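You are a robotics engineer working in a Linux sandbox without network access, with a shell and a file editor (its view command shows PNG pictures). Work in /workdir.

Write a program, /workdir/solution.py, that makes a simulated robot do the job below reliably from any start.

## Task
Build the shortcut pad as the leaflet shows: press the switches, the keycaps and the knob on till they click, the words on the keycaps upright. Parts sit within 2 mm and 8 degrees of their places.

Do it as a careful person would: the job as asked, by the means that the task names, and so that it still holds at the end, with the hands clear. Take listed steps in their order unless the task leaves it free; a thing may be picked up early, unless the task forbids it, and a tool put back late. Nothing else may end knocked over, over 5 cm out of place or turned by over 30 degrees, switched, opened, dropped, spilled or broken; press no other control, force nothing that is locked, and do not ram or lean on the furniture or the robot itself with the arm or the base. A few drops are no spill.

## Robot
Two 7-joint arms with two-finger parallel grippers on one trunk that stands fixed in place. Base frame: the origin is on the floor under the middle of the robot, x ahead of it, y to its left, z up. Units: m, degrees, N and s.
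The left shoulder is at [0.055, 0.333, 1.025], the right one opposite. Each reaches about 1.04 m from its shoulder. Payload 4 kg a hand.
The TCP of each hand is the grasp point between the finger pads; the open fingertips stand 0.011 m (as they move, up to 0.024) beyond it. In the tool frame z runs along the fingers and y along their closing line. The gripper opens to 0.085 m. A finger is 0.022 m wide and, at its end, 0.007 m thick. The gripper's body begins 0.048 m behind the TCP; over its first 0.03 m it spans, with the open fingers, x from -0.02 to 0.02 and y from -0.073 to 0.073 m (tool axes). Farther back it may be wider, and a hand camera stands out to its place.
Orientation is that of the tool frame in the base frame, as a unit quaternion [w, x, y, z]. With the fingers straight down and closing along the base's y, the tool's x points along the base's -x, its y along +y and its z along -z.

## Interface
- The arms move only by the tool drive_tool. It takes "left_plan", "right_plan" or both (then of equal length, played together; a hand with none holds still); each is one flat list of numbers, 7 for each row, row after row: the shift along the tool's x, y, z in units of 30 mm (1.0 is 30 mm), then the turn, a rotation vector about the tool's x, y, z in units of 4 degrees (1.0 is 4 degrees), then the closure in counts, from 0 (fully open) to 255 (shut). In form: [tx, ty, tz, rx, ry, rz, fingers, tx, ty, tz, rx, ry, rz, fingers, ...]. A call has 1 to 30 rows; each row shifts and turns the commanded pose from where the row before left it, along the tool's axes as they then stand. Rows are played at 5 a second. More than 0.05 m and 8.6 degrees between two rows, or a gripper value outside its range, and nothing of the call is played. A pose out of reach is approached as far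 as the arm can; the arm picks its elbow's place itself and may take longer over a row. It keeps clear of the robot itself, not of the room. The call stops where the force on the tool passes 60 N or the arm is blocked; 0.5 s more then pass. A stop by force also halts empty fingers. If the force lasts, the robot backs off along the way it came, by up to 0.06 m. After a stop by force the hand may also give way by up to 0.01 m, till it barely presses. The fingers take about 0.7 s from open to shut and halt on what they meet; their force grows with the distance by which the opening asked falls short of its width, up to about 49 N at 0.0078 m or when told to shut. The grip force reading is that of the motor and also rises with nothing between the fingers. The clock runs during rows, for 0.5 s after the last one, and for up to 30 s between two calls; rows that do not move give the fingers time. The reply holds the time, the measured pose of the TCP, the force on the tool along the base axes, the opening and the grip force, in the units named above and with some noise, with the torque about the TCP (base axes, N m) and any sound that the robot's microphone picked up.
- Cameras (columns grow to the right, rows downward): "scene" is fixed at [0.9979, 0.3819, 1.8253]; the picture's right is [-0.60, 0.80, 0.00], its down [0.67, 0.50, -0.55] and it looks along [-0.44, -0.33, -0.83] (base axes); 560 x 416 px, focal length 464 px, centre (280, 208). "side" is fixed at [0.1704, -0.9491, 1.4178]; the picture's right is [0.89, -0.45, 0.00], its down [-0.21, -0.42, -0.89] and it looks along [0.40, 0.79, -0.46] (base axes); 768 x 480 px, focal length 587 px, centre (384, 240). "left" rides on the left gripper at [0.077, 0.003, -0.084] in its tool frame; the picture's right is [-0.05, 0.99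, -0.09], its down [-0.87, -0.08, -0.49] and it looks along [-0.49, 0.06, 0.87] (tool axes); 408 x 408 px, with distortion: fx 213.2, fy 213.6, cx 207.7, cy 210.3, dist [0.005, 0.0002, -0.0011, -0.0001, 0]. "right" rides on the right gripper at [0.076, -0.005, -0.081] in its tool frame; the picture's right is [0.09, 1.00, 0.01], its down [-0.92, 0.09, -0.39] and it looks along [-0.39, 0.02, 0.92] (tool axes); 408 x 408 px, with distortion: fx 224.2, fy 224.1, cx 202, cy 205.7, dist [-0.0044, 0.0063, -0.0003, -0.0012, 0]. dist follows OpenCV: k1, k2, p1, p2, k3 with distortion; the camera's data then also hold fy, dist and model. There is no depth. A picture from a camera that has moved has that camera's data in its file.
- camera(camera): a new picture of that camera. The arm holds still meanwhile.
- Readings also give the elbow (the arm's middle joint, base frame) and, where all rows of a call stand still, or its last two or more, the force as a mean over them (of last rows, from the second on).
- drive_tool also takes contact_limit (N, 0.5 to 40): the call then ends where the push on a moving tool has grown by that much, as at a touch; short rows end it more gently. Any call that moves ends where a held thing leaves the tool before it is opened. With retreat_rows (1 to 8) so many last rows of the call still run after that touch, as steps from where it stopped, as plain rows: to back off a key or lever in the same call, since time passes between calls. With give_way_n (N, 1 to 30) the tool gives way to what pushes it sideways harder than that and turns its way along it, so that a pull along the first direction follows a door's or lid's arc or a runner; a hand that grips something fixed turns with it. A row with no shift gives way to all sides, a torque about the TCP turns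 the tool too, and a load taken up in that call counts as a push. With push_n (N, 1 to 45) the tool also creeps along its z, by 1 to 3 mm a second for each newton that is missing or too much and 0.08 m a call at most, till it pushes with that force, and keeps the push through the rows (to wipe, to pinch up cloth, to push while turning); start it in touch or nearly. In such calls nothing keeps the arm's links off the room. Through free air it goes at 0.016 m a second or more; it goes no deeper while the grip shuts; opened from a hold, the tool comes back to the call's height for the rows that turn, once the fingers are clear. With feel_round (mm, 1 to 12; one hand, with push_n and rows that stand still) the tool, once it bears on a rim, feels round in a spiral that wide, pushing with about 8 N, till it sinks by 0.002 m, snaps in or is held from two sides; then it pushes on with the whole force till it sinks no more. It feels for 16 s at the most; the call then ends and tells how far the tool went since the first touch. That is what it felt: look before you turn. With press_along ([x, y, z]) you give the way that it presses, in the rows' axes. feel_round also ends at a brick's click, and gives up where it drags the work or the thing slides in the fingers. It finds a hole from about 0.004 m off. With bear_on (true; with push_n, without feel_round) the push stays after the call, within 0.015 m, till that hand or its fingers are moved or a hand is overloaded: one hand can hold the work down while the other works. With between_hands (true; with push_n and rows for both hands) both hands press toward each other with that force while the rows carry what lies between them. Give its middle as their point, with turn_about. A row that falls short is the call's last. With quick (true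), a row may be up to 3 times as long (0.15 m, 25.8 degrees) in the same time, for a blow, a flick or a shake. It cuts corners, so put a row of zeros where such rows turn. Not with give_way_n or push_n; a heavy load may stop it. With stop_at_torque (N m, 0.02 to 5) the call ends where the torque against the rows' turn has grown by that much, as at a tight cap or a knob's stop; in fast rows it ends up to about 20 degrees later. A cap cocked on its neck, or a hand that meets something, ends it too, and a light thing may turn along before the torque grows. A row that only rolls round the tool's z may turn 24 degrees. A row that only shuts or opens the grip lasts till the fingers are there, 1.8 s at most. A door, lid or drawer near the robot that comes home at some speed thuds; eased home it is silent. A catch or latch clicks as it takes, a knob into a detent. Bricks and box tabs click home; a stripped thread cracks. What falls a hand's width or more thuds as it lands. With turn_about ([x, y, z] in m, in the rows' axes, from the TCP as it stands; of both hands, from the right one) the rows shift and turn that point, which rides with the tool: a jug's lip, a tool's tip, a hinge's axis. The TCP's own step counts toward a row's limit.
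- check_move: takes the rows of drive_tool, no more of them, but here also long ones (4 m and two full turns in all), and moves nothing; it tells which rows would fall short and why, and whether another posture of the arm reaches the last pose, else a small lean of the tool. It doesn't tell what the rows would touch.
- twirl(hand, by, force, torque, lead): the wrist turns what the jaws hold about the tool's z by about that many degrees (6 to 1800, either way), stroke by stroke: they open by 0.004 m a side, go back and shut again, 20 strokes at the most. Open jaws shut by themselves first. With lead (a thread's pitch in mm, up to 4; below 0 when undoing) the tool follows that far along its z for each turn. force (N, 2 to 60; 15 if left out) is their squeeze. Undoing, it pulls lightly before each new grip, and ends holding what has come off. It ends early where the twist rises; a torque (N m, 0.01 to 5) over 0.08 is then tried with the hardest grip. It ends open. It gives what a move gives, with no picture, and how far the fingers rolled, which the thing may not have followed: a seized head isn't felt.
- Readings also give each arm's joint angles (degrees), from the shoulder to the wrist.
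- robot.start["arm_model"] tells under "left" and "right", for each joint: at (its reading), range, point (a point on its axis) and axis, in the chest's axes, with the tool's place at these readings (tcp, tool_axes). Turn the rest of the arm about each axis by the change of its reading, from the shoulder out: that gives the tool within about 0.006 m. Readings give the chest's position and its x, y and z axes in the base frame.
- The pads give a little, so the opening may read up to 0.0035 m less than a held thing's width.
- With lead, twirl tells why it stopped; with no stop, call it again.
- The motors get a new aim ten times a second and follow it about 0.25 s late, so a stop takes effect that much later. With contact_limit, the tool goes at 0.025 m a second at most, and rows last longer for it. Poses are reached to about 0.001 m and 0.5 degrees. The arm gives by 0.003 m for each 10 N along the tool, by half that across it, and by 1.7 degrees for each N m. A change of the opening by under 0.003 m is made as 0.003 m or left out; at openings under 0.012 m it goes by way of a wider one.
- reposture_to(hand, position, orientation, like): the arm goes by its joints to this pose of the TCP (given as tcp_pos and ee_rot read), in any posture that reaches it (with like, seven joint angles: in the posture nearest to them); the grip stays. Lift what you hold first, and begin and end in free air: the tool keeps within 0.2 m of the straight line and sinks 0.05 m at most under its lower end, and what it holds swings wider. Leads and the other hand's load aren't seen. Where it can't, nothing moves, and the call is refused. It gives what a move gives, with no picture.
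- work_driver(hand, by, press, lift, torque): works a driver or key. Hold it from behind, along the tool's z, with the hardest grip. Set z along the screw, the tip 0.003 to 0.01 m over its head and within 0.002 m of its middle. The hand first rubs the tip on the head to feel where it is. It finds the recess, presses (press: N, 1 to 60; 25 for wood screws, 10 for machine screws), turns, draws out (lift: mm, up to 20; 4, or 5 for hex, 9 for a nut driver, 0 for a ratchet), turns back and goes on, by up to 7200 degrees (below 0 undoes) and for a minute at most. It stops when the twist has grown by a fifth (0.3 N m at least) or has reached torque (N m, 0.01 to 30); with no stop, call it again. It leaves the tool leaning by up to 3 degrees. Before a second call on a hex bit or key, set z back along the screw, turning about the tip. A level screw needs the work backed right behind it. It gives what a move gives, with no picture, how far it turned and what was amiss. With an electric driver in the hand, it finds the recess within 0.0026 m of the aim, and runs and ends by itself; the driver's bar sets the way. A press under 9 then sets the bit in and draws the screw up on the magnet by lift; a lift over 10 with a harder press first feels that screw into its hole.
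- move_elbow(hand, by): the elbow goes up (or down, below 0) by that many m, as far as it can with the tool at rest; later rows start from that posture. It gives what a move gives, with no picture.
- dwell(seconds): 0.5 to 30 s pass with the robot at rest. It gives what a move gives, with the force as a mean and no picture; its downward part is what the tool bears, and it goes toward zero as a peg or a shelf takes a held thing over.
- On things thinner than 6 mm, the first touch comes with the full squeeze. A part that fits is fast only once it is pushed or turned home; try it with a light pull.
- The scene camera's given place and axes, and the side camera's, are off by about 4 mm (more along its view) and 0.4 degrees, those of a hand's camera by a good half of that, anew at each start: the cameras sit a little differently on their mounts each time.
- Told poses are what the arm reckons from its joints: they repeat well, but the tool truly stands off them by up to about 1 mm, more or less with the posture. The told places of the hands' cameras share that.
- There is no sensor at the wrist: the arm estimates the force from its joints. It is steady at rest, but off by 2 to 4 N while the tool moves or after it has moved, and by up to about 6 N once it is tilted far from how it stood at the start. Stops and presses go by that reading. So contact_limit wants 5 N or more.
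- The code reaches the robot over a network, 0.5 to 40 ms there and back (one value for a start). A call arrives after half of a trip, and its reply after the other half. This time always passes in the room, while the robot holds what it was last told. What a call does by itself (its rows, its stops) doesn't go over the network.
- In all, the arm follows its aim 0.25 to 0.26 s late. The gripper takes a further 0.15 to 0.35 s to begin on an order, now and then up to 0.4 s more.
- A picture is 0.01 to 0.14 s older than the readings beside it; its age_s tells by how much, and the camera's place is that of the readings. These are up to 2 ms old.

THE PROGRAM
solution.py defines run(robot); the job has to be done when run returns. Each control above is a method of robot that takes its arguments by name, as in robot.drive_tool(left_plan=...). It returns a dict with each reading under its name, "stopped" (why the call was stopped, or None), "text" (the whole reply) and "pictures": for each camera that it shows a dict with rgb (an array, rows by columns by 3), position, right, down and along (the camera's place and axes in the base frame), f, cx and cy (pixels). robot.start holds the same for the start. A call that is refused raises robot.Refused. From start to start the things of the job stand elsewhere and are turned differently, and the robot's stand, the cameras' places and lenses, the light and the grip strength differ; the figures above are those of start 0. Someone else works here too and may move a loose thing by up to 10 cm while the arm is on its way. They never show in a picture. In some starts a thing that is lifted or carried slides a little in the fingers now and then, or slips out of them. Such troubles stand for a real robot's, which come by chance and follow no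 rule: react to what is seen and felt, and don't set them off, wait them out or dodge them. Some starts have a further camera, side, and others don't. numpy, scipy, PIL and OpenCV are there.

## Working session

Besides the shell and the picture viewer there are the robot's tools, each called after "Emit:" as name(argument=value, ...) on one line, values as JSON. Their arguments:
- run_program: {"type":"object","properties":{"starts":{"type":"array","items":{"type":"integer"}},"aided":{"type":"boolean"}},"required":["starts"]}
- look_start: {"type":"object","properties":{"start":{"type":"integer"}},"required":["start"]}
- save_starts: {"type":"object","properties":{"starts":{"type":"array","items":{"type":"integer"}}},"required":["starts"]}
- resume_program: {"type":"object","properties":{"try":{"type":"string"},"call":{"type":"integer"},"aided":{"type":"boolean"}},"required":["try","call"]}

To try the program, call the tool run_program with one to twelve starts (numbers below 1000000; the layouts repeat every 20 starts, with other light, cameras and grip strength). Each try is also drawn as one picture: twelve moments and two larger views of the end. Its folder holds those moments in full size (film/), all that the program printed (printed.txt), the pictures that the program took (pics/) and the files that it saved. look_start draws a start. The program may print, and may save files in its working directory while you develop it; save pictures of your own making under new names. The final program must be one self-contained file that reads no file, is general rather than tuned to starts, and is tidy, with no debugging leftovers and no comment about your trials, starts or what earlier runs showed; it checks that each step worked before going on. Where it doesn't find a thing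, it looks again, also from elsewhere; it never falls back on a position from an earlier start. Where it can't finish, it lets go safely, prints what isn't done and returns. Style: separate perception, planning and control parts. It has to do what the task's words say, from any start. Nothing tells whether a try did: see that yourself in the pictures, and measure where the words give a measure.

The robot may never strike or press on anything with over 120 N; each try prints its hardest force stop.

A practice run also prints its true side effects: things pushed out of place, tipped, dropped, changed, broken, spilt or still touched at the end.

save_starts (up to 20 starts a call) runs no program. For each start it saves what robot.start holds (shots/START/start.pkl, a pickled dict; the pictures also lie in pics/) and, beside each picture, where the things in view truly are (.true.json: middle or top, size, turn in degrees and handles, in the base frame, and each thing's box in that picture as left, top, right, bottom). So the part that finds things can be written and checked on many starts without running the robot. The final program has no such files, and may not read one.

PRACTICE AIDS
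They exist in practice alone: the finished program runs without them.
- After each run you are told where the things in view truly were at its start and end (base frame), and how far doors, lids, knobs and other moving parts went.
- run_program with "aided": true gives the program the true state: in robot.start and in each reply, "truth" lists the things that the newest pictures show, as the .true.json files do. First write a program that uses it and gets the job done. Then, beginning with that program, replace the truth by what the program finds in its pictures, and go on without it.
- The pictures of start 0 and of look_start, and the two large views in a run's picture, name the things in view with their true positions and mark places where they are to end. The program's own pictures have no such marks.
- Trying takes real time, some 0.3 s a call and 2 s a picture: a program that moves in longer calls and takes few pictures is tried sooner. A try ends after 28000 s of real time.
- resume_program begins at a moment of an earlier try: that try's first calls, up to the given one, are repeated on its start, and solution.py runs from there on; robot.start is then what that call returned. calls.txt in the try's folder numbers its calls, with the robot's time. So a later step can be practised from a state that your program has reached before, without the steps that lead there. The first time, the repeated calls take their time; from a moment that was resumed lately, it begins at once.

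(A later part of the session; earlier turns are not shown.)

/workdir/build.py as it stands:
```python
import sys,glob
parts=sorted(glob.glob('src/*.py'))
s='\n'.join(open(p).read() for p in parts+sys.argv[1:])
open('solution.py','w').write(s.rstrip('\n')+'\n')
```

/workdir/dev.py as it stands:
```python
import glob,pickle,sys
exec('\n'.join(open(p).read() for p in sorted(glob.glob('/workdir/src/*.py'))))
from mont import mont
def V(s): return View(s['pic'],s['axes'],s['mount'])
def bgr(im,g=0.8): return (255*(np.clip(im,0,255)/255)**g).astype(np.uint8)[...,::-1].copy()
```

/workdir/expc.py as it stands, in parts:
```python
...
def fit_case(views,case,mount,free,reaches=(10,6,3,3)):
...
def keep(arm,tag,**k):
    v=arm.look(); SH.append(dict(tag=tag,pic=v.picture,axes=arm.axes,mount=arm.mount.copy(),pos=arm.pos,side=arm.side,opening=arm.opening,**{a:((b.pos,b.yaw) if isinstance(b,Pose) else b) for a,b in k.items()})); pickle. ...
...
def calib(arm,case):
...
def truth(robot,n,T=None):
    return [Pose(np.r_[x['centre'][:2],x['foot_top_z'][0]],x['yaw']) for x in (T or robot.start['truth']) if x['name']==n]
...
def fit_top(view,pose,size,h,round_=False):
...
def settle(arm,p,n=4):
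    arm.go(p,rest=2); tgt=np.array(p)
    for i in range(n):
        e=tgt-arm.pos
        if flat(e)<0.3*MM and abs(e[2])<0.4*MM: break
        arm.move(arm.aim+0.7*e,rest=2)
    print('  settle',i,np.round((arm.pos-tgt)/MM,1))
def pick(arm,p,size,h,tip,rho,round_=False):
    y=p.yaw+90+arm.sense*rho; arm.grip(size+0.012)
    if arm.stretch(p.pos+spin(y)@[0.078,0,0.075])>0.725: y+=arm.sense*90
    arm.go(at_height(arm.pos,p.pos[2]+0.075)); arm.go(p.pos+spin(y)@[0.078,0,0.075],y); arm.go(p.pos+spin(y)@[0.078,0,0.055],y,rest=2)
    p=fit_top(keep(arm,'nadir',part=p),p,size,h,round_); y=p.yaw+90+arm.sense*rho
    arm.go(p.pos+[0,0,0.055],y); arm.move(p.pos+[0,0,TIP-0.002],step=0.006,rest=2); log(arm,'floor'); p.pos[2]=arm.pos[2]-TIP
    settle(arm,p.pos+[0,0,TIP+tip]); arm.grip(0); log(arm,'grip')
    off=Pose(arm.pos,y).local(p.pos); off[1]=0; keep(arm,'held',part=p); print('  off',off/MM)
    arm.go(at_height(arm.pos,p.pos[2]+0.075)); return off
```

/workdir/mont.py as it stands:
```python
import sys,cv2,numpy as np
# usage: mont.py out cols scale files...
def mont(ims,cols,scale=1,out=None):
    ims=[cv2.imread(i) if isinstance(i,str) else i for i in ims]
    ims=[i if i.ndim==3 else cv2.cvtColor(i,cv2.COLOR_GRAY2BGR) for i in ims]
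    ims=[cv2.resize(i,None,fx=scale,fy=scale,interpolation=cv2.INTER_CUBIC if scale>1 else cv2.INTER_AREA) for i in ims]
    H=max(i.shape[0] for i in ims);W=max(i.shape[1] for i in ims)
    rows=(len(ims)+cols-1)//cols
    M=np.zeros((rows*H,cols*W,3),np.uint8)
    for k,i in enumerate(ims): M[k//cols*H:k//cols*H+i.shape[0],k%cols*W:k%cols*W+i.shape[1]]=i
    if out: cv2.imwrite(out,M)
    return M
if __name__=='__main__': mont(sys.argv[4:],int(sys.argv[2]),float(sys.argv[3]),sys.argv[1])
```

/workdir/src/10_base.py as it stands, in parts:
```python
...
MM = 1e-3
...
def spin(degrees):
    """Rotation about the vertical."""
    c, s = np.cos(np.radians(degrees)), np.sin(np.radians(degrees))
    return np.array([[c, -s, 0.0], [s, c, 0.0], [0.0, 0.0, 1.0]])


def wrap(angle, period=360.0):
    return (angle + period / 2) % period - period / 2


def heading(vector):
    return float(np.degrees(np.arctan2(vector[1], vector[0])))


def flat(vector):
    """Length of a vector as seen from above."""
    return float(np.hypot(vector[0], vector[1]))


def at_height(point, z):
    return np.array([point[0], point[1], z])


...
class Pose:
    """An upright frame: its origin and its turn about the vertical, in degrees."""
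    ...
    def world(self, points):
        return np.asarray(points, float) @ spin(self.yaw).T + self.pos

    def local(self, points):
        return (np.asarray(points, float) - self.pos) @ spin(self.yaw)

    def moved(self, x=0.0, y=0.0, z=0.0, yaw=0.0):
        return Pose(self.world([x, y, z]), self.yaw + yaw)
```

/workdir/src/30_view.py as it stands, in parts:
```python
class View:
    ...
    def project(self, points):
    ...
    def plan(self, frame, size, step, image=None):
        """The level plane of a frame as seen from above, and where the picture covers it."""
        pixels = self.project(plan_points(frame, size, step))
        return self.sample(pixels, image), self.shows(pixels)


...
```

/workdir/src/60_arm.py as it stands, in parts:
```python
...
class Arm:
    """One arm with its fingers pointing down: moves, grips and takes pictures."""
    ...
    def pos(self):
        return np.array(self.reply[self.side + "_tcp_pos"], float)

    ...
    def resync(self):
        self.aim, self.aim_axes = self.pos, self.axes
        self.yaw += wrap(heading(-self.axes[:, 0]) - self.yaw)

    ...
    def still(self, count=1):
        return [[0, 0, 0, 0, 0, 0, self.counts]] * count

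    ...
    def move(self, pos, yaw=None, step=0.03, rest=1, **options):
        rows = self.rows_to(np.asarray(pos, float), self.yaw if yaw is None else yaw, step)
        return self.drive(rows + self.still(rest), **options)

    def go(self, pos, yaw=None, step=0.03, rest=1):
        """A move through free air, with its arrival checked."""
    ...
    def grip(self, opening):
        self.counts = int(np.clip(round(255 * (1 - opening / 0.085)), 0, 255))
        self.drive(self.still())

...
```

```bash
cd /workdir; python3 - <<'E'
from dev import *
S=[s for s in pickle.load(open('runs/009_start18/shots.pkl','rb')) if s['tag']!='cal']
ims=[]
for s in S:
    if 'part' in s: p=Pose(*s['part']).moved(z=.0115)
    else: p=Pose(*s['case']).moved(-.0596,.0185,.0135 if s['tag']=='hover' else 0)
    im=bgr(V(s).plan(p,(.04,.05),.0001)[0]); cv2.drawMarker(im,(200,250),(0,255,0),0,400)
    ims.append(im)
mont(ims,4,1,'pics/a.png')
E
```

```text
(no output)
```

View /workdir/pics/a.png

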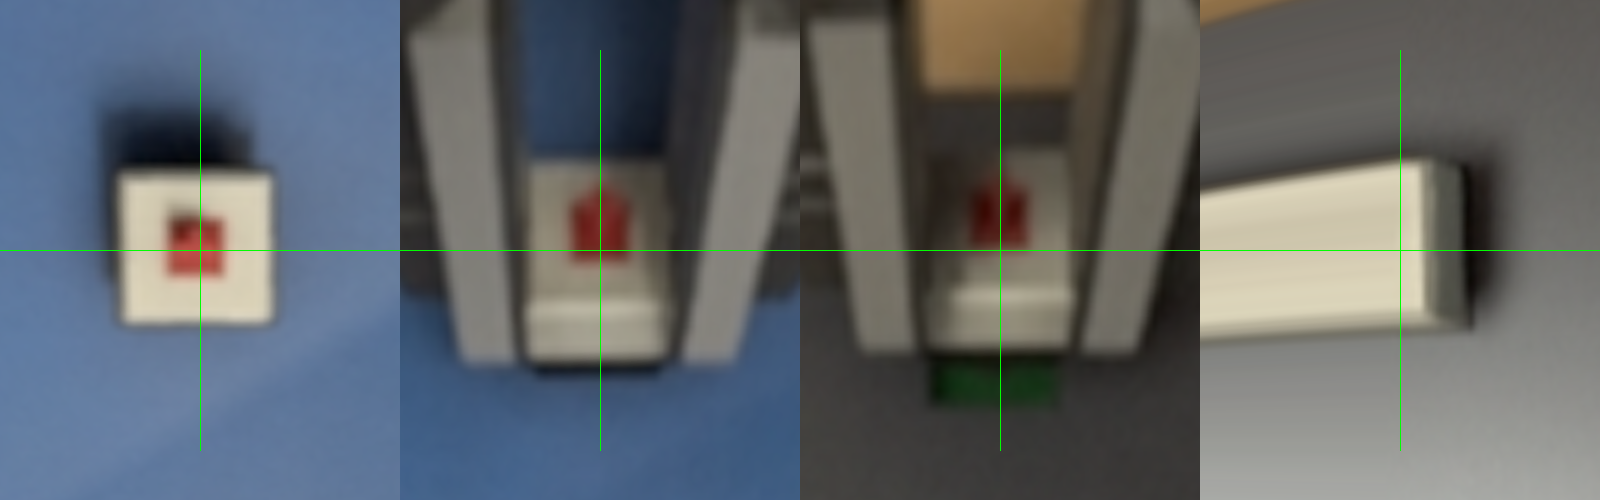

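```bash
cd /workdir; cat >> expc.py <<'E'
def near(arm,p,yaw,period,rho):
    base=heading(p-arm.shoulder)+arm.sense*rho
    return base+wrap(yaw-base,period)
def tr(arm,name,p):
    T=[x for x in arm.reply['truth'] if x['name']==name]
    x=min(T,key=lambda x:flat(np.array(x['centre'])-p)); return {k:v for k,v in x.items() if k not in('name','size')}
_d=Arm.drive
def drive(self,rows,**o):
    ok=_d(self,rows,**o)
    base=('time','left_','right_','chest','head pan','left joints','right joints','stops so')
    l=[l[:330] for l in self.reply['text'].split('\n') if not l.startswith(base)]
    if l: print('     >>',l)
    return ok
Arm.drive=drive
def log(arm,tag,ref=None,*a):
    print(tag,'d',np.round((arm.pos-(arm.aim if ref is None else ref))/MM,1),'F',arm.force,'op',arm.opening,*a)
E
python3 - <<'E'
s=open('expc.py').read()
s=s.replace("y=p.yaw+90+arm.sense*rho; arm.grip","y=near(arm,p.pos,p.yaw+90,rho[1],rho[0]); arm.grip").replace("round_); y=p.yaw+90+arm.sense*rho","round_); y=near(arm,p.pos,p.yaw+90,rho[1],rho[0])").replace("p.pos[2]=arm.pos[2]-TIP\n","p.pos[2]=arm.pos[2]-TIP+.0007\n")
open('expc.py','w').write(s)
E
cat > e2.py <<'E'
def main(robot):
    L,R=Arm(robot,'left'),Arm(robot,'right')
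    c0=truth(robot,'shortcut pad case')[0]; c0.pos[2]+=0.019
    L.move([0.35,0.4,1.15])
    R.move(c0.world([0,0,.1])); case=calib(R,c0)
    sw=truth(robot,'key switch')[::-1]
    seats=[(x,y) for y in (.0185,-.0185) for x in (-.0596,-.0227,.0142)]
    for k,(dx,dy) in enumerate(((0,0),(0.8,0),(-0.8,0),(0,0.8),(0,-.8),(2,1))):
        print('=== offset',dx,dy)
        off=pick(R,sw[k],.0155,.0115,.0065,(55,90))
        seat=case.world([*seats[k],0]); y=near(R,seat,case.yaw,90,55); tgt=seat-spin(y)@off+spin(y)@[dx*MM,dy*MM,0]
        R.go(tgt+[0,0,.025],y); settle(R,tgt+[0,0,.002]); keep(R,'hover',case=case)
        a=R.aim.copy(); t=lambda:list(tr(R,'key switch',seat).values())
        for d in (5,8,11):
            R.move(a-[0,0,d*MM],step=0.001,rest=2); log(R,' down %d'%d,tgt,t())
        if k==5:
            R.drive(R.still(5),push_n=20,feel_round=4); log(R,' feel',tgt,t())
        for f in (20,40):
            R.drive(R.still(10),push_n=f); log(R,' push %d'%f,tgt,t())
        R.resync(); R.grip(0.026); log(R,'open',tgt,t()); R.go(tgt+[0,0,.025]); 
        R.grip(0); R.go(seat+[0,0,TIP+.019]); R.drive(R.still(10),push_n=8);  log(R,' finger',seat+[0,0,TIP],t());  R.drive(R.still(10),push_n=40); log(R,' finger',seat+[0,0,TIP],t()); R.resync(); R.go(tgt+[0,0,.025])
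        R.go(case.world([0,0,.055])+spin(y)@[0.078,0,0],y,rest=2); v=keep(R,'after',case=case); c2,_,e=fit_case([v],case,R.mount,[0,1,3]); print('case moved',np.round((c2.pos-case.pos)/MM,1),round(c2.yaw-case.yaw,2),t()); case=c2
E
python3 build.py expc.py e2.py
```

```text
(no output)
```

Emit:
run_program(starts=[18], aided=true)

```text
start 18: the program ran to its end; ended at 338 s after 242 calls; force stops 0; side effects: cell green tipped; cell green was pushed out of place; picture: runs/010_start18/film.png
truly, at the start (base frame, m): shortcut pad case middle [0.544, -0.004, 0.867], turned -76.0 degrees; key switch middle [0.613, -0.16, 0.864], turned -133.0 degrees; key switch middle [0.624, -0.195, 0.864], turned -11.0 degrees; key switch middle [0.634, -0.25, 0.864], turned -87.0 degrees; key switch middle [0.561, -0.168, 0.864], turned 82.0 degrees; key switch middle [0.545, -0.201, 0.864], turned 25.0 degrees; key switch middle [0.576, -0.258, 0.864], turned -157.0 degrees; blue keycap middle [0.471, 0.267, 0.861], turned -123.0 degrees; green keycap middle [0.537, 0.343, 0.861], turned 124.0 degrees; yellow keycap middle [0.489, 0.313, 0.861], turned -57.0 degrees; white keycap middle [0.541, 0.285, 0.861], turned -171.0 degrees; red keycap middle [0.537, 0.245, 0.861], turned 111.0 degrees; purple keycap middle [0.475, 0.22, 0.861], turned -54.0 degrees; volume knob middle [0.509, 0.171, 0.864], turned -45.0 degrees; keycap tray middle [0.512, 0.254, 0.866], turned -85.0 degrees; sleeved wire on its holder middle [0.691, 0.194, 0.861], turned -34.0 degrees
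truly, at the end (base frame, m): shortcut pad case middle [0.545, -0.004, 0.867], turned -76.0 degrees; key switch middle [0.531, -0.022, 0.874], turned -77.0 degrees; key switch middle [0.522, 0.014, 0.874], turned 13.0 degrees; key switch middle [0.636, -0.25, 0.864], turned -85.0 degrees; key switch middle [0.567, -0.013, 0.874], turned 103.0 degrees; key switch middle [0.544, -0.204, 0.864], turned 28.0 degrees; key switch middle [0.608, -0.256, 0.864], turned -156.0 degrees; blue keycap middle [0.471, 0.267, 0.861], turned -123.0 degrees; green keycap middle [0.537, 0.343, 0.861], turned 124.0 degrees; yellow keycap middle [0.489, 0.313, 0.861], turned -57.0 degrees; white keycap middle [0.541, 0.285, 0.861], turned -171.0 degrees; red keycap middle [0.537, 0.245, 0.861], turned 111.0 degrees; purple keycap middle [0.475, 0.22, 0.861], turned -54.0 degrees; volume knob middle [0.509, 0.171, 0.864], turned -45.0 degrees; sleeved wire on its holder middle [0.691, 0.194, 0.861], turned -34.0 degrees; twelve volt lamp module middle [0.818, 0.034, 0.868], turned -66.0 degrees
```

```bash
cd /workdir; grep -v '^$' runs/010_start18/printed.txt | cut -c1-250 | head -120
```

```text
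touch d [-0.3  0.2  2.2] F [-0.2 -1.7  4.1] op 0.0
calib Pose(pos=array([ 0.54440279, -0.00370448,  0.8707    ]), yaw=np.float64(-76.37736929999542)) [ 0.46 -1.8   1.76 -0.08 -0.08 -0.  ] 0.20971369223477776
=== offset 0 0
floor d [1.  0.9 8. ] F [-1.4 -1.4 13.6] op 0.028
  settle 3 [-0.1 -0.1  0.1]
grip d [-0.6  0.2  0.6] F [ 0.8 -1.4  0.5] op 0.0
  off [ -0.05809914   0.         -31.3       ]
  settle 3 [-0.4  0.  -0.2]
 down 5 d [ 0.4  0.  -3.3] F [ 0.6 -0.7  0.5] op 0.0 [[0.561, -0.168, 0.864], 82.0, 0, [0.855, 0.872]]
 down 8 d [-0.1 -0.5 -5.9] F [ 0.8 -0.2  1.1] op 0.0 [[0.561, -0.168, 0.864], 82.0, 0, [0.855, 0.872]]
 down 11 d [ 0.1  0.1 -6.7] F [-1.  -1.2  6.2] op 0.0 [[0.561, -0.168, 0.864], 82.0, 0, [0.855, 0.872]]
 push 20 d [ 0.1  0.  -6.7] F [-4.6 -4.5 19.9] op 0.0 [[0.561, -0.168, 0.864], 82.0, 0, [0.855, 0.872]]
 push 40 d [-0.   0.  -6.8] F [-9.6 -9.3 40.6] op 0.0 [[0.561, -0.168, 0.864], 82.0, 0, [0.855, 0.872]]
open d [ 0.4  0.4 -6.7] F [ 0.8 -1.6  1.2] op 0.026 [[0.561, -0.168, 0.864], 82.0, 0, [0.855, 0.872]]
 finger d [ 0.7 -0.4  0. ] F [-2.4 -1.9  8. ] op 0.0 [[0.561, -0.168, 0.864], 82.0, 0, [0.855, 0.872]]
 finger d [ 0.6 -0.4  0. ] F [-10.5  -9.2  39.6] op 0.0 [[0.561, -0.168, 0.864], 82.0, 0, [0.855, 0.872]]
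case moved [ 0. -0.  0.] -0.16 [[0.561, -0.168, 0.864], 82.0, 0, [0.855, 0.872]]
=== offset 0.8 0
floor d [ 0.4 -0.2 10. ] F [-2.9 -0.8 16.7] op 0.0288
  settle 0 [ 0.1 -0.2  0.4]
grip d [ 0.2 -0.4  1.5] F [ 2.  -1.3  1.6] op 0.0
  off [ -0.39501796   0.         -32.6       ]
     >> ['stopped in row 2 (right hand): the held thing left the tool; the commanded pose is now the measured one']
  settle 3 [0.5 0.1 0.1]
 down 5 d [ 0.6 -0.2 -2.1] F [ 0.4 -1.9  0.1] op 0.0 [[0.562, -0.168, 0.864], 82.0, 0, [0.855, 0.872]]
 down 8 d [ 0.5  0.4 -6. ] F [-0.4 -1.1 -0.2] op 0.0 [[0.562, -0.168, 0.864], 82.0, 0, [0.855, 0.872]]
 down 11 d [ 0.8  0.2 -8. ] F [-0.2 -0.6  2.4] op 0.0 [[0.562, -0.168, 0.864], 82.0, 0, [0.855, 0.872]]
 push 20 d [ 0.8  0.2 -8. ] F [-4.5 -4.4 19.6] op 0.0 [[0.562, -0.168, 0.864], 82.0, 0, [0.855, 0.872]]
 push 40 d [ 0.8  0.1 -8. ] F [-9.9 -8.9 40.5] op 0.0 [[0.562, -0.168, 0.864], 82.0, 0, [0.855, 0.872]]
open d [ 1.2  0.3 -8. ] F [ 1.  -1.2  0.3] op 0.026 [[0.562, -0.168, 0.864], 82.0, 0, [0.855, 0.872]]
 finger d [-0.2 -0.8  0.1] F [-1.4 -2.7  8.7] op 0.0 [[0.562, -0.168, 0.864], 82.0, 0, [0.855, 0.872]]
 finger d [-0.3 -0.9  0.1] F [ -9.9 -10.   41. ] op 0.0 [[0.562, -0.168, 0.864], 82.0, 0, [0.855, 0.872]]
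case moved [ 0.3 -0.1  0. ] 0.01 [[0.562, -0.168, 0.864], 82.0, 0, [0.855, 0.872]]
=== offset -0.8 0
floor d [-0.2 -0.4  1.5] F [-0.4  0.1  3.8] op 0.028
  settle 3 [-0.5 -0.2 -0.5]
grip d [-0.7 -0.2  0.3] F [-0.7 -1.4 -0.2] op 0.0152
  off [  0.39513911   0.         -30.7       ]
  settle 3 [-0.1  0.1 -0.4]
 down 5 d [ 0.   0.4 -3.1] F [ 1.2 -0.8 -0.7] op 0.0152 [[0.565, -0.013, 0.876], 103.0, 0, [0.868, 0.885]]
 down 8 d [ 0.2  0.2 -3.9] F [ 1.5 -1.3  2.3] op 0.0152 [[0.566, -0.013, 0.876], 103.0, 0, [0.867, 0.884]]
     >> ['heard: snap']
 down 11 d [ 0.   0.4 -5. ] F [-1.3 -2.3  6.4] op 0.0152 [[0.566, -0.013, 0.875], 103.0, 0, [0.866, 0.883]]
 push 20 d [ 0.   0.4 -5. ] F [-5.2 -5.3 20.8] op 0.0152 [[0.566, -0.013, 0.874], 103.0, 0, [0.866, 0.883]]
 push 40 d [-0.1  0.4 -5.1] F [-10.6  -9.7  39.3] op 0.0152 [[0.566, -0.013, 0.874], 103.0, 0, [0.866, 0.883]]
open d [-0.1  0.4 -5.3] F [0.5 0.3 0.4] op 0.026 [[0.566, -0.013, 0.874], 103.0, 0, [0.866, 0.883]]
 finger d [-0.7  0.5 11.5] F [-1.5 -3.   7.6] op 0.0 [[0.566, -0.013, 0.874], 103.0, 0, [0.866, 0.883]]
 finger d [-0.9  0.5 11.1] F [-10.4  -9.3  39.4] op 0.0 [[0.566, -0.013, 0.874], 103.0, 0, [0.866, 0.883]]
case moved [0.1 0.1 0. ] -0.03 [[0.566, -0.013, 0.874], 103.0, 0, [0.866, 0.883]]
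=== offset 0 0.8
floor d [ 8.3  0.1 18.4] F [ 3.6 -0.2 23.1] op 0.0308
  settle 3 [ 0.1 -0.2 -0.3]
grip d [ 0.7 -0.5 -1. ] F [-0.6 -1.   0. ] op 0.0
  off [ -0.20067289   0.         -30.8       ]
  settle 3 [-0.4  0.3  0.3]
 down 5 d [-0.1  0.4 -2.5] F [ 1.5 -0.1 -0.5] op 0.0 [[0.566, -0.013, 0.874], 103.0, 0, [0.866, 0.883]]
 down 8 d [ 0.4  0.7 -6. ] F [1.2 0.1 0.3] op 0.0 [[0.566, -0.013, 0.874], 103.0, 0, [0.866, 0.883]]
 down 11 d [ 0.6  0.9 -6.3] F [ 0.  -1.   5.2] op 0.0 [[0.566, -0.013, 0.874], 103.0, 0, [0.866, 0.883]]
 push 20 d [ 0.6  0.9 -6.3] F [-3.  -4.6 20. ] op 0.0 [[0.566, -0.013, 0.874], 103.0, 0, [0.866, 0.883]]
 push 40 d [ 0.5  0.8 -6.3] F [-7.5 -9.3 39. ] op 0.0 [[0.566, -0.013, 0.874], 103.0, 0, [0.866, 0.883]]
open d [ 1.   1.7 -6.4] F [-0.9  0.4  2.1] op 0.026 [[0.566, -0.013, 0.874], 104.0, 0, [0.866, 0.883]]
 finger d [-0.3 -0.1  0.1] F [-1.4 -0.1  7.8] op 0.0 [[0.566, -0.013, 0.874], 104.0, 0, [0.866, 0.883]]
 finger d [-0.3 -0.2  0.1] F [-9.2 -8.  40.1] op 0.0 [[0.566, -0.013, 0.874], 104.0, 0, [0.866, 0.883]]
case moved [-0.1 -0.3  0. ] 0.06 [[0.566, -0.013, 0.874], 104.0, 0, [0.866, 0.883]]
=== offset 0 -0.8
floor d [ 1.3 -0.1  1.5] F [-1.6 -1.3  5.1] op 0.028
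  settle 2 [-0.   0.1 -0. ]
grip d [ 1.1  0.3 -0. ] F [ 1.7  0.2 -0.4] op 0.0152
  off [  0.04017706   0.         -31.1       ]
  settle 0 [ 0.1 -0.3 -0.1]
 down 5 d [ 0.   0.  -0.4] F [-0.4  1.2  4.9] op 0.0152 [[0.522, 0.013, 0.879], 15.0, 0, [0.87, 0.887]]
 down 8 d [-0.1  0.1 -0.4] F [-2.1 -0.2  9.7] op 0.0152 [[0.522, 0.013, 0.879], 14.0, 0, [0.87, 0.887]]
 down 11 d [-0.2  0.1 -0.5] F [-3.3 -1.2 14.5] op 0.0152 [[0.522, 0.013, 0.879], 14.0, 0, [0.87, 0.887]]
 push 20 d [-0.3  0.3 -0.6] F [-5.2 -2.6 20.4] op 0.0152 [[0.522, 0.013, 0.879], 14.0, 0, [0.87, 0.887]]
     >> ['heard: snap']
 push 40 d [-0.2  1.6 -5.4] F [-8.1 -5.6 35.6] op 0.0152 [[0.522, 0.015, 0.874], 14.0, 0, [0.866, 0.883]]
open d [-0.2  1.5 -5.5] F [ 0.2 -0.8  0.5] op 0.026 [[0.522, 0.014, 0.874], 13.0, 0, [0.866, 0.883]]
 finger d [-0.3  0.4 11.5] F [ 0.  -0.2  7.1] op 0.0 [[0.522, 0.014, 0.874], 13.0, 0, [0.866, 0.883]]
 finger d [-0.5  0.4 11.1] F [-8.8 -8.2 39.2] op 0.0 [[0.522, 0.014, 0.874], 13.0, 0, [0.866, 0.883]]
case moved [0.9 0.8 0. ] -0.25 [[0.522, 0.014, 0.874], 13.0, 0, [0.866, 0.883]]
=== offset 2 1
floor d [-0.7 -0.6  1.5] F [-0.2 -0.2  2.4] op 0.028
  settle 3 [0.  0.2 0.3]
grip d [-0.7 -0.3  1.1] F [ 0.2 -0.7  0. ] op 0.0148
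  off [  0.09121678   0.         -31.3       ]
  settle 3 [-0.2 -0.1 -0.7]
 down 5 d [-0.3 -0.   0.8] F [-1.  -2.   7.2] op 0.0148 [[0.532, -0.02, 0.88], -77.0, 1, [0.871, 0.889]]
 down 8 d [-0.4 -0.   0.8] F [-2.1 -3.2 12. ] op 0.0148 [[0.533, -0.02, 0.88], -77.0, 1, [0.871, 0.889]]
 down 11 d [-0.4 -0.   0.8] F [-3.3 -4.3 16.7] op 0.0148 [[0.533, -0.02, 0.88], -77.0, 1, [0.871, 0.889]]
     >> ['the right tool went since the first touch: [-0.0021, -0.0019, -0.0056]', 'heard: snap', 'stopped in row 5 (right hand): it sank and bears again, or is held from two sides; the commanded pose is now the measured one']
 feel d [-2.3 -2.1 -5. ] F [-0.2  1.2  0.9] op 0.0152 [[0.53, -0.022, 0.875], -77.0, 0, [0.866, 0.883]]
 push 20 d [-2.3 -2.1 -5.1] F [-4.9 -2.7 20.7] op 0.0152 [[0.53, -0.022, 0.874], -77.0, 0, [0.866, 0.883]]
 push 40 d [-2.4 -2.  -5.3] F [-10.9  -7.7  40.7] op 0.0148 [[0.53, -0.022, 0.874], -77.0, 0, [0.866, 0.883]]
open d [-2.5 -2.1 -5.4] F [ 0.1  0.7 -0.6] op 0.026 [[0.53, -0.022, 0.874], -77.0, 0, [0.866, 0.883]]
 finger d [-0.1  0.7 11.4] F [-2.4 -1.3  7.9] op 0.0 [[0.53, -0.022, 0.874], -77.0, 0, [0.866, 0.883]]
 finger d [-0.3  0.8 11.1] F [-10.6  -7.   40.7] op 0.0 [[0.53, -0.022, 0.874], -77.0, 0, [0.866, 0.883]]
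case moved [ 0.  -0.5  0. ] 0.01 [[0.531, -0.022, 0.874], -77.0, 0, [0.866, 0.883]]
```

```bash
cd /workdir
python3 - <<'E'
from dev import *
S=[s for s in pickle.load(open('runs/010_start18/shots.pkl','rb')) if s['tag'] in('nadir','held')]
ims=[]
for s in S[:4]+S[6:8]:
    im=bgr(s['pic']['rgb']); q=V(s).project(Pose(*s['part']).world([0,0,.0115])); cv2.drawMarker(im,tuple(q.astype(int).tolist()),(0,255,0),0,10); ims.append(im); print(s['tag'],s['pos'],s['part'])
mont(ims,3,1,'pics/a.png')
E
ls runs/010_start18/film
```

```text
nadir [ 0.6057 -0.3298  0.91  ] (array([ 0.576, -0.258,  0.855]), -157.0)
held [ 0.5765 -0.258   0.893 ] (array([ 0.57655554, -0.25791316,  0.8617    ]), np.float64(-156.90660958211046))
nadir [ 0.5775 -0.2719  0.9105] (array([ 0.545, -0.201,  0.855]), 25.0)
held [ 0.5455 -0.2017  0.8963] (array([ 0.5453211 , -0.20134743,  0.8637    ]), np.float64(24.515731112553407))
nadir [ 0.6383 -0.3278  0.9086] (array([ 0.634, -0.25 ,  0.855]), -87.0)
held [ 0.6354 -0.2494  0.9029] (array([ 0.63522154, -0.24920644,  0.8721    ]), np.float64(-87.66521983133147))
00_0s.png
01_21s.png
02_43s.png
03_61s.png
04_85s.png
05_103s.png
06_129s.png
07_154s.png
08_198s.png
09_235s.png
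10_291s.png
11_338s.png
```

View /workdir/pics/a.png

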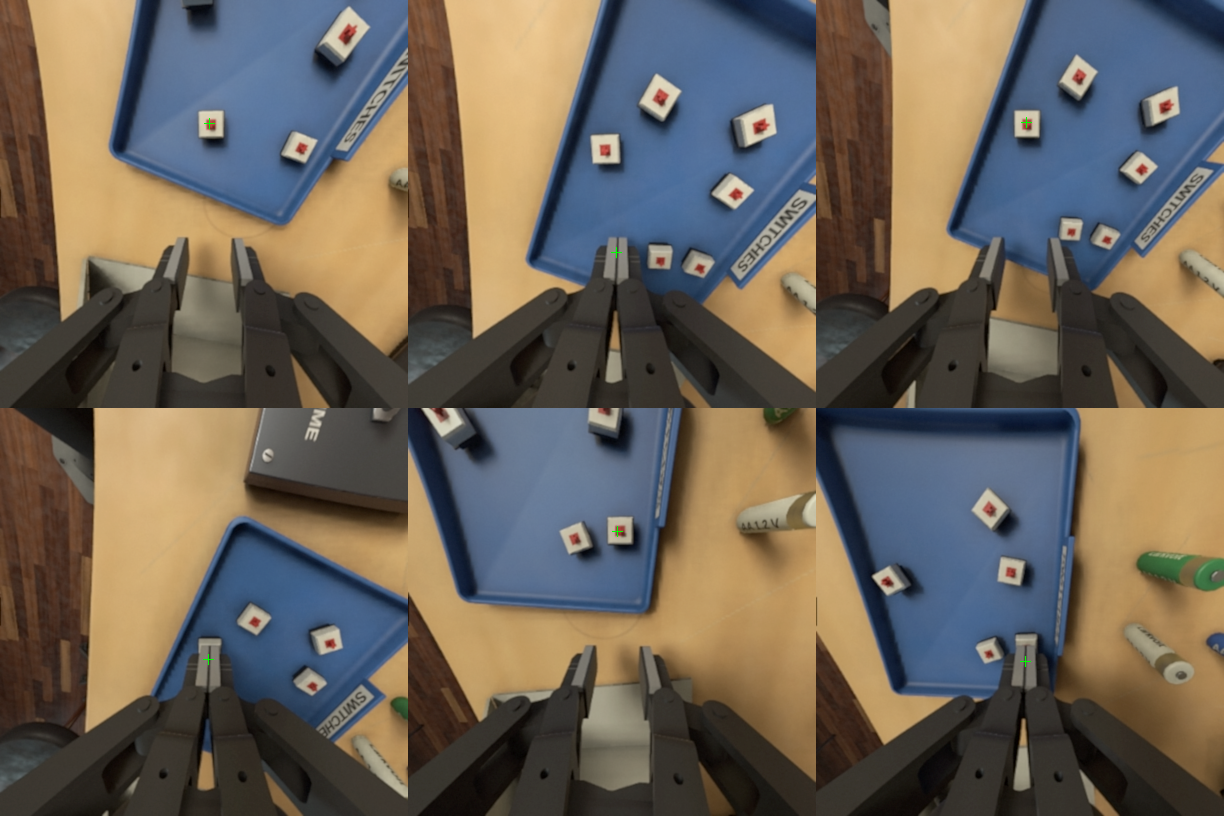

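```bash
cd /workdir
python3 - <<'E'
s=open('expc.py').read()
a=s.index('def pick('); b=s.index('def near(')
s=s[:a]+'''def pick(arm,p,size,h,tip,y0,round_=False):
    y=near(arm,p.pos,0,1e-9,180); arm.grip(size+0.007)
    arm.go(at_height(arm.pos,p.pos[2]+0.085)); arm.go(p.pos+spin(y)@[0.078,0,0.075],y); arm.go(p.pos+spin(y)@[0.078,0,0.05],y,rest=2)
    p=fit_top(keep(arm,'nadir',part=p),p,size,h,round_); y=y0+wrap(p.yaw-y0,90)
    arm.go(p.pos+[0,0,0.055],y); keep(arm,'over',part=p); arm.move(p.pos+[0,0,TIP+tip],step=0.006,rest=2)
    settle(arm,p.pos+[0,0,TIP+tip]); keep(arm,'down',part=p); arm.grip(0); log(arm,'grip')
    off=Pose(arm.pos,y).local(p.pos); off[1]=0; keep(arm,'held',part=p); print('  off',off/MM)
    arm.go(at_height(arm.pos,p.pos[2]+0.075)); return off,y-p.yaw
'''+s[b:]
open('expc.py','w').write(s)
E
cat > e3.py <<'E'
def main(robot):
    L,R=Arm(robot,'left'),Arm(robot,'right')
    c0=truth(robot,'shortcut pad case')[0]; c0.pos[2]+=0.019
    L.move([0.35,0.35,1.15])
    R.move(c0.world([0,0,.1])); case=calib(R,c0)
    sw=truth(robot,'key switch')[::-1]
    seats=[(x,y) for y in (.0185,-.0185) for x in (-.0596,-.0227,.0142)]
    for k in range(6):
        sw[k].pos[2]=case.pos[2]-.0155
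        off,_=pick(R,sw[k],.0155,.0115,.0065,-90)
        seat=case.world([*seats[k],0]); y=near(R,seat,case.yaw,90,90); tgt=seat-spin(y)@off
        R.go(tgt+[0,0,.025],y); settle(R,tgt+[0,0,.002]); keep(R,'hover',case=case)
        R.drive(R.still(5),push_n=25,feel_round=3); log(R,' feel',tgt)
        R.resync(); R.grip(0.023); R.go(tgt+[0,0,.03]); 
    R.go(at_height(R.pos,1.0)); R.go([0.4,-0.3,1.05],-90)
    L.go(c0.world([0,0,.1]),60)
    case=calib(L,case)
    seats.append((.061,0))
    for k,(n,dx,dy) in enumerate((('blue',0,0),('green',.8,0),('yellow',0,.8),('white',1.5,0),('red',0,-1.5),('purple',-2,1.5),('knob',0,0))):
        name='volume knob' if k==6 else n+' keycap'; print('===',name,dx,dy)
        p=truth(robot,name)[0]; p.pos[2]=case.pos[2]-.0155
        off,rel=pick(L,p,*((.0263,.017,.005,90,True) if k==6 else (.0196,.011,.003,90)))
        seat=case.world([*seats[k],0.0115]); y=near(L,seat,case.yaw+rel,360 if k<6 else 90,165); tgt=seat-spin(y)@off+spin(y)@[dx*MM,dy*MM,0]
        L.go(tgt+[0,0,.015],y); settle(L,tgt+[0,0,.003]); keep(L,'hover',case=case)
        a=L.aim.copy(); t=lambda:list(tr(L,name,seat).values())
        for d in (5,8,11,14)+((18,22) if k==6 else ()):
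            L.move(a-[0,0,d*MM],step=0.001,rest=2); log(L,' down %d'%d,tgt,t())
        L.drive(L.still(5),push_n=25,feel_round=4); log(L,' feel',tgt,t())
        L.drive(L.still(10),push_n=40); log(L,' push',tgt,t())
        L.resync(); L.grip(L.opening+0.007); log(L,'open',tgt,t()); L.go(tgt+[0,0,.025]); keep(L,'placed',case=case)
    y=near(L,case.pos,case.yaw,90,180);L.go(case.world([0,0,.06])+spin(y)@[0.078,0,0],y,rest=2); keep(L,'end',case=case)
E
python3 build.py expc.py e3.py
```

```text
(no output)
```

Emit:
run_program(starts=[13], aided=true)

```text
start 13: the program ran to its end; ended at 585 s after 406 calls; force stops 0; side effects: kp knob is still touched; picture: runs/011_start13/film.png
truly, at the start (base frame, m): shortcut pad case middle [0.627, -0.028, 0.876], turned -74.0 degrees; key switch middle [0.676, -0.192, 0.872], turned -94.0 degrees; key switch middle [0.673, -0.238, 0.872], turned -94.0 degrees; key switch middle [0.67, -0.284, 0.872], turned -94.0 degrees; key switch middle [0.632, -0.189, 0.872], turned -94.0 degrees; key switch middle [0.628, -0.235, 0.872], turned -94.0 degrees; key switch middle [0.625, -0.281, 0.872], turned -94.0 degrees; blue keycap middle [0.559, 0.236, 0.869], turned -88.0 degrees; green keycap middle [0.609, 0.288, 0.869], turned -88.0 degrees; yellow keycap middle [0.56, 0.186, 0.869], turned -88.0 degrees; white keycap middle [0.612, 0.188, 0.869], turned -88.0 degrees; red keycap middle [0.611, 0.238, 0.869], turned -88.0 degrees; purple keycap middle [0.557, 0.286, 0.869], turned -88.0 degrees; volume knob middle [0.59, 0.132, 0.872], turned -88.0 degrees; keycap tray middle [0.588, 0.207, 0.875], turned -88.0 degrees; switch tray middle [0.652, -0.237, 0.875], turned -94.0 degrees
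truly, at the end (base frame, m): shortcut pad case middle [0.627, -0.022, 0.876], turned -75.0 degrees; key switch middle [0.613, -0.04, 0.883], turned -75.0 degrees; key switch middle [0.603, -0.004, 0.883], turned -75.0 degrees; key switch middle [0.593, 0.031, 0.883], turned -75.0 degrees; key switch middle [0.648, -0.03, 0.883], turned -75.0 degrees; key switch middle [0.638, 0.005, 0.883], turned -75.0 degrees; key switch middle [0.629, 0.041, 0.883], turned -75.0 degrees; blue keycap middle [0.629, 0.041, 0.893], turned -73.0 degrees; green keycap middle [0.638, 0.005, 0.893], turned -75.0 degrees; yellow keycap middle [0.648, -0.03, 0.893], turned -75.0 degrees; white keycap middle [0.593, 0.031, 0.893], turned -75.0 degrees; red keycap middle [0.603, -0.004, 0.893], turned -74.0 degrees; purple keycap middle [0.613, -0.06, 0.885], turned -78.0 degrees; volume knob middle [0.638, -0.073, 0.914], turned -75.0 degrees; switch tray middle [0.653, -0.237, 0.875], turned -94.0 degrees; rechargeable battery middle [0.804, -0.224, 0.884], turned -83.0 degrees
```

```bash
cd /workdir; grep -v '^$' runs/011_start13/printed.txt | grep -vE '^  off|^grip|^open' | sed 's/; the commanded pose is now the measured one//; s/the \(left\|right\) tool went since the first touch//; s/stopped in row . (.* hand)//' | cut -c1-170 | head -120
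```

```text
touch d [ 0.3 -0.3  3.6] F [-1.  -1.1  5.9] op 0.0
calib Pose(pos=array([ 0.626541  , -0.02683989,  0.8785    ]), yaw=np.float64(-74.1034315809545)) [-0.04  0.6   0.36 -0.18  0.24 -0.11] 0.20467798515538088
  settle 3 [ 0.1  0.2 -0.7]
  settle 3 [-0.4 -0.1 -0.3]
     >> [': [0.0, -0.0001, -0.0009]', 'heard: snap', ': it sank and bears again, or is held from two sides']
 feel d [-0.4  0.3 -5.2] F [ 1.5 -2.  -0.3] op 0.0152
  settle 2 [ 0.1 -0.2  0.4]
  settle 3 [ 0.2 -0.3  0.3]
     >> [': [-0.0002, -0.0001, -0.001]', 'heard: snap', ': it sank and bears again, or is held from two sides']
 feel d [-0.4  0.6 -5.2] F [2.1 0.3 2.2] op 0.0152
  settle 3 [ 0.6 -0.1  0.4]
  settle 3 [0.7 0.1 0.2]
     >> [': [-0.0004, 0.0002, -0.0037]', 'heard: snap', ': it sank and bears again, or is held from two sides']
 feel d [-0.1  0.2 -5. ] F [ 0.2 -2.3  1.8] op 0.0147
  settle 3 [-0.5 -0.4 -0.4]
  settle 0 [ 0.1  0.3 -0.4]
     >> [': [-0.0005, 0.0002, -0.0038]', 'heard: snap', ': it sank and bears again, or is held from two sides']
 feel d [-0.4  1.1 -3.5] F [ 0.2 -1.8  3.6] op 0.0147
  settle 2 [ 0.2 -0.1 -0.1]
  settle 3 [ 0.2 -0.4  0.2]
     >> [': [-0.0002, -0.0001, -0.0008]', 'heard: snap', ': it sank and bears again, or is held from two sides']
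 feel d [-0.   0.3 -4.9] F [-0.5 -0.8  2.5] op 0.0152
  settle 3 [ 0.   0.2 -0.2]
  settle 3 [ 0.2 -0.1  0.3]
     >> [': [-0.0001, -0.0002, -0.0037]', 'heard: snap', ': it sank and bears again, or is held from two sides']
 feel d [ 0.   0.  -5.4] F [-0.5  0.2  2.1] op 0.0152
touch d [-0.3  0.1  6.8] F [-1.5  0.8 10.8] op 0.0
calib Pose(pos=array([ 0.62681151, -0.027627  ,  0.8792    ]), yaw=np.float64(-74.05822472180756)) [-1.66 -1.52 -2.81  0.07  0.12 -0.15] 0.17102436225933806
=== blue keycap 0 0
  settle 3 [-0.4 -0.5 -0.4]
  settle 3 [-0.2 -0.6 -0.6]
 down 5 d [-0.   0.2 -1.8] F [-0.1  0.   2.3] op 0.02 [[0.628, 0.035, 0.894], -74.0, 0, [0.889, 0.9]]
 down 8 d [ 0.3  0.1 -2.2] F [-0.7  0.5  6.8] op 0.02 [[0.629, 0.035, 0.894], -74.0, 0, [0.889, 0.9]]
 down 11 d [ 0.3  0.1 -2.3] F [-2.   1.2 10.8] op 0.02 [[0.629, 0.035, 0.894], -74.0, 0, [0.888, 0.899]]
 down 14 d [ 0.2  0.1 -2.3] F [-3.   1.8 14.5] op 0.02 [[0.629, 0.035, 0.894], -74.0, 0, [0.888, 0.899]]
     >> [': [-0.0001, 0.0017, 0.0]']
 feel d [ 0.1  1.9 -1.9] F [2.5 3.1 8.2] op 0.02 [[0.629, 0.037, 0.894], -74.0, 1, [0.888, 0.9]]
     >> ['heard: snap']
 push d [ 0.3  1.9 -3.8] F [-6.7  9.2 39.9] op 0.02 [[0.629, 0.037, 0.893], -74.0, 1, [0.887, 0.898]]
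=== green keycap 0.8 0
  settle 3 [-0.3 -0.1 -0.3]
  settle 3 [ 0.4 -0.1  0.3]
 down 5 d [ 0.4 -0.1 -1.9] F [0.8 0.3 1.2] op 0.02 [[0.639, 0.0, 0.894], -75.0, 0, [0.889, 0.9]]
 down 8 d [ 0.5 -0.1 -2. ] F [0.3 0.8 5.1] op 0.02 [[0.639, 0.0, 0.894], -75.0, 0, [0.888, 0.9]]
 down 11 d [ 0.5 -0.1 -2. ] F [-0.8  1.3  8.7] op 0.02 [[0.639, 0.0, 0.894], -75.0, 0, [0.888, 0.899]]
 down 14 d [ 0.5 -0.  -2.1] F [-1.7  2.  12.3] op 0.02 [[0.639, 0.0, 0.894], -75.0, 0, [0.888, 0.899]]
     >> [': [0.0, 0.0021, 0.0]']
 feel d [ 0.7  2.3 -2.2] F [ 0.7 -5.3  7.8] op 0.02 [[0.639, 0.002, 0.894], -75.0, 1, [0.888, 0.9]]
     >> ['heard: snap']
 push d [ 0.   2.  -3.5] F [-8.8  1.2 39.2] op 0.02 [[0.639, 0.002, 0.893], -74.0, 1, [0.887, 0.898]]
=== yellow keycap 0 0.8
  settle 3 [-0.3  0.4  0.4]
  settle 3 [ 0.8 -0.1 -0.1]
 down 5 d [ 0.8 -0.3  0.6] F [-0.1  2.   4.2] op 0.02 [[0.649, -0.037, 0.897], -74.0, 0, [0.891, 0.902]]
 down 8 d [ 0.8 -0.3  0.6] F [-0.3  2.2  7.8] op 0.02 [[0.649, -0.037, 0.897], -74.0, 0, [0.891, 0.902]]
 down 11 d [ 0.8 -0.3  0.6] F [-1.5  2.8 12.7] op 0.02 [[0.649, -0.037, 0.897], -74.0, 1, [0.891, 0.902]]
 down 14 d [ 0.9 -0.3  0.6] F [-2.5  3.5 16.2] op 0.02 [[0.649, -0.037, 0.897], -74.0, 1, [0.891, 0.902]]
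     >> [': [-0.0006, 0.0042, -0.004]', 'heard: snap', ': it sank and bears again, or is held from two sides']
 feel d [ 0.3  4.  -3.4] F [1.3 0.9 1.7] op 0.02 [[0.648, -0.033, 0.893], -74.0, 0, [0.887, 0.898]]
 push d [ 0.1  4.1 -3.7] F [-10.3   9.4  40.1] op 0.02 [[0.648, -0.033, 0.893], -74.0, 0, [0.887, 0.898]]
=== white keycap 1.5 0
  settle 1 [ 0.  -0.2 -0. ]
  settle 3 [ 0.2  0.1 -0.1]
 down 5 d [0.  0.1 0.4] F [-0.1  1.6  4.5] op 0.02 [[0.593, 0.026, 0.896], -74.0, 0, [0.891, 0.902]]
 down 8 d [0.  0.4 0.1] F [-1.1  2.5  8.7] op 0.02 [[0.593, 0.026, 0.896], -74.0, 0, [0.891, 0.902]]
     >> ['heard: snap']
 down 11 d [ 0.3  0.9 -3.1] F [-0.7  2.9  9. ] op 0.02 [[0.593, 0.027, 0.893], -74.0, 0, [0.887, 0.898]]
 down 14 d [ 0.2  0.8 -3.2] F [-1.9  3.8 13.4] op 0.02 [[0.593, 0.027, 0.893], -74.0, 0, [0.887, 0.898]]
     >> [': [0.0007, 0.0025, -0.0002]']
 feel d [ 1.   3.4 -3.3] F [0.8 4.  9.4] op 0.02 [[0.593, 0.03, 0.893], -74.0, 1, [0.887, 0.899]]
 push d [ 0.8  3.3 -3.6] F [-8.   9.9 40.9] op 0.02 [[0.593, 0.03, 0.893], -74.0, 0, [0.887, 0.898]]
=== red keycap 0 -1.5
  settle 0 [-0.2  0.   0.1]
  settle 3 [ 0.2  0.  -0.5]
 down 5 d [0.3 0.1 0.6] F [-1.4  1.5  5.5] op 0.02 [[0.605, -0.01, 0.897], -74.0, 0, [0.891, 0.902]]
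 down 8 d [0.4 0.  0.6] F [-2.5  2.3  9.3] op 0.02 [[0.605, -0.01, 0.897], -74.0, 0, [0.891, 0.902]]
 down 11 d [0.4 0.  0.6] F [-2.4  1.9 12.4] op 0.02 [[0.605, -0.011, 0.897], -74.0, 1, [0.891, 0.902]]
 down 14 d [0.5 0.  0.6] F [-3.2  2.5 16.4] op 0.02 [[0.605, -0.011, 0.897], -74.0, 1, [0.891, 0.902]]
     >> [': [-0.003, 0.0052, -0.004]', 'heard: snap', ': it sank and bears again, or is held from two sides']
 feel d [-2.1  4.9 -3.3] F [ 1.3 -0.1  0.8] op 0.02 [[0.602, -0.006, 0.893], -74.0, 1, [0.887, 0.899]]
 push d [-2.2  4.8 -3.7] F [-12.   10.   39.1] op 0.02 [[0.602, -0.006, 0.893], -74.0, 1, [0.887, 0.899]]
=== purple keycap -2 1.5
  settle 3 [ 0.  -0.5 -0.7]
  settle 1 [0.2 0.1 0.3]
 down 5 d [ 0.4 -0.1  0.7] F [-0.1  0.5  4.1] op 0.02 [[0.613, -0.049, 0.897], -74.0, 0, [0.891, 0.902]]
 down 8 d [ 0.4 -0.1  0.7] F [-1.4  1.4  8.9] op 0.02 [[0.613, -0.049, 0.897], -74.0, 0, [0.891, 0.902]]
 down 11 d [ 0.5 -0.2  0.7] F [-2.3  2.  12.6] op 0.02 [[0.613, -0.049, 0.897], -74.0, 0, [0.891, 0.902]]
 down 14 d [ 0.6 -0.2  0.7] F [-1.6  1.3 15.5] op 0.02 [[0.613, -0.049, 0.897], -74.0, 0, [0.891, 0.902]]
     >> [': [-0.0048, -0.0106, -0.0105]', ': it sank and bears again, or is held from two sides']
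 feel d [ -4.4 -10.8 -10. ] F [ 0.7 -0.4  3. ] op 0.02 [[0.609, -0.06, 0.886], -74.0, 2, [0.881, 0.892]]
 push d [ -1.9 -12.8 -11.1] F [-5.5  4.4 39.1] op 0.02 [[0.611, -0.062, 0.885], -74.0, 0, [0.88, 0.891]]
=== volume knob 0 0
  settle 3 [-0.6  0.2 -0.3]
     >> ['left hand out of reach, approached as far as the arm can: row 8 (row 8: joint 4 at its end (1 is at the shoulder); short by 0.019 m and 1.0 degrees)']
     >> ['left hand out of reach, approached as far as the arm can: row 1 (row 1: joint 4 at its end (1 is at the shoulder); short by 0.017 m and 1.0 degrees)']
     >> ['left hand out of reach, approached as far as the arm can: row 1 (row 1: joint 4 at its end (1 is at the shoulder); short by 0.014 m and 1.0 degrees)']
Traceback (most recent call last):
  File "solution.py", line 264, in run
    try: main(robot)
         ~~~~^^^^^^^
  File "solution.py", line 332, in main
    L.go(tgt+[0,0,.015],y); settle(L,tgt+[0,0,.003]); keep(L,'hover',case=case)
    ~~~~^^^^^^^^^^^^^^^^^^
  File "solution.py", line 216, in go
    raise RuntimeError(f"the {self.side} hand did not get to {np.round(pos, 3)} " + self.reply["text"])
RuntimeError: the left hand did not get to [ 0.644 -0.086  0.935] time: 585.4
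left_tcp_pos: [0.6377, -0.0726, 0.9352]
left_ee_rot: [-0.001, 0.796, -0.606, 0.004]
left_ft_force: [-0.1, 0.9, 1.2]
left_torque: [-0.19, -0.09, -0.06]
left_opening: 0.0268
left_grasp_force: 61.5
left_joint angles: [34.7, 72.4, -14.4, 1.2, 14.4, 106.0, 39.7]
left_elbow: [0.392, 0.1059, 1.1539]
left hand out of reach, approached as far as the arm can: row 1 (row 1: joint 4 at its end (1 is at the shoulder); short by 0.014 m and 1.0 degrees)
right_tcp_pos: [0.4001, -0.2996, 1.0505]
right_ee_rot: [-0.001, 0.708, 0.706, 0.0]
right_ft_force: [-1.0, -1.7, 0.0]
right_torque: [0.12, 0.09, 0.03]
right_opening: 0.0235
```

```bash
cd /workdir
python3 - <<'E'
from dev import *
S=[s for s in pickle.load(open('runs/011_start13/shots.pkl','rb')) if s['tag']!='cal']
print([(i,s['tag']) for i,s in enumerate(S)][-22:])
ims=[]
for i in (26,27,28,29,49,50,51,52,-3,-2,-1,53):
    s=S[i]; q=V(s).project(s['pos']-[0,0,.025]); ims.append(bgr(cv2.getRectSubPix(s['pic']['rgb'],(130,110),(float(q[0]),float(q[1])))))
mont(ims,4,2.6,'pics/a.png')
E
```

```text
[(48, 'nadir'), (49, 'over'), (50, 'down'), (51, 'held'), (52, 'hover'), (53, 'placed'), (54, 'nadir'), (55, 'over'), (56, 'down'), (57, 'held'), (58, 'hover'), (59, 'placed'), (60, 'nadir'), (61, 'over'), (62, 'down'), (63, 'held'), (64, 'hover'), (65, 'placed'), (66, 'nadir'), (67, 'over'), (68, 'down'), (69, 'held')]
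```

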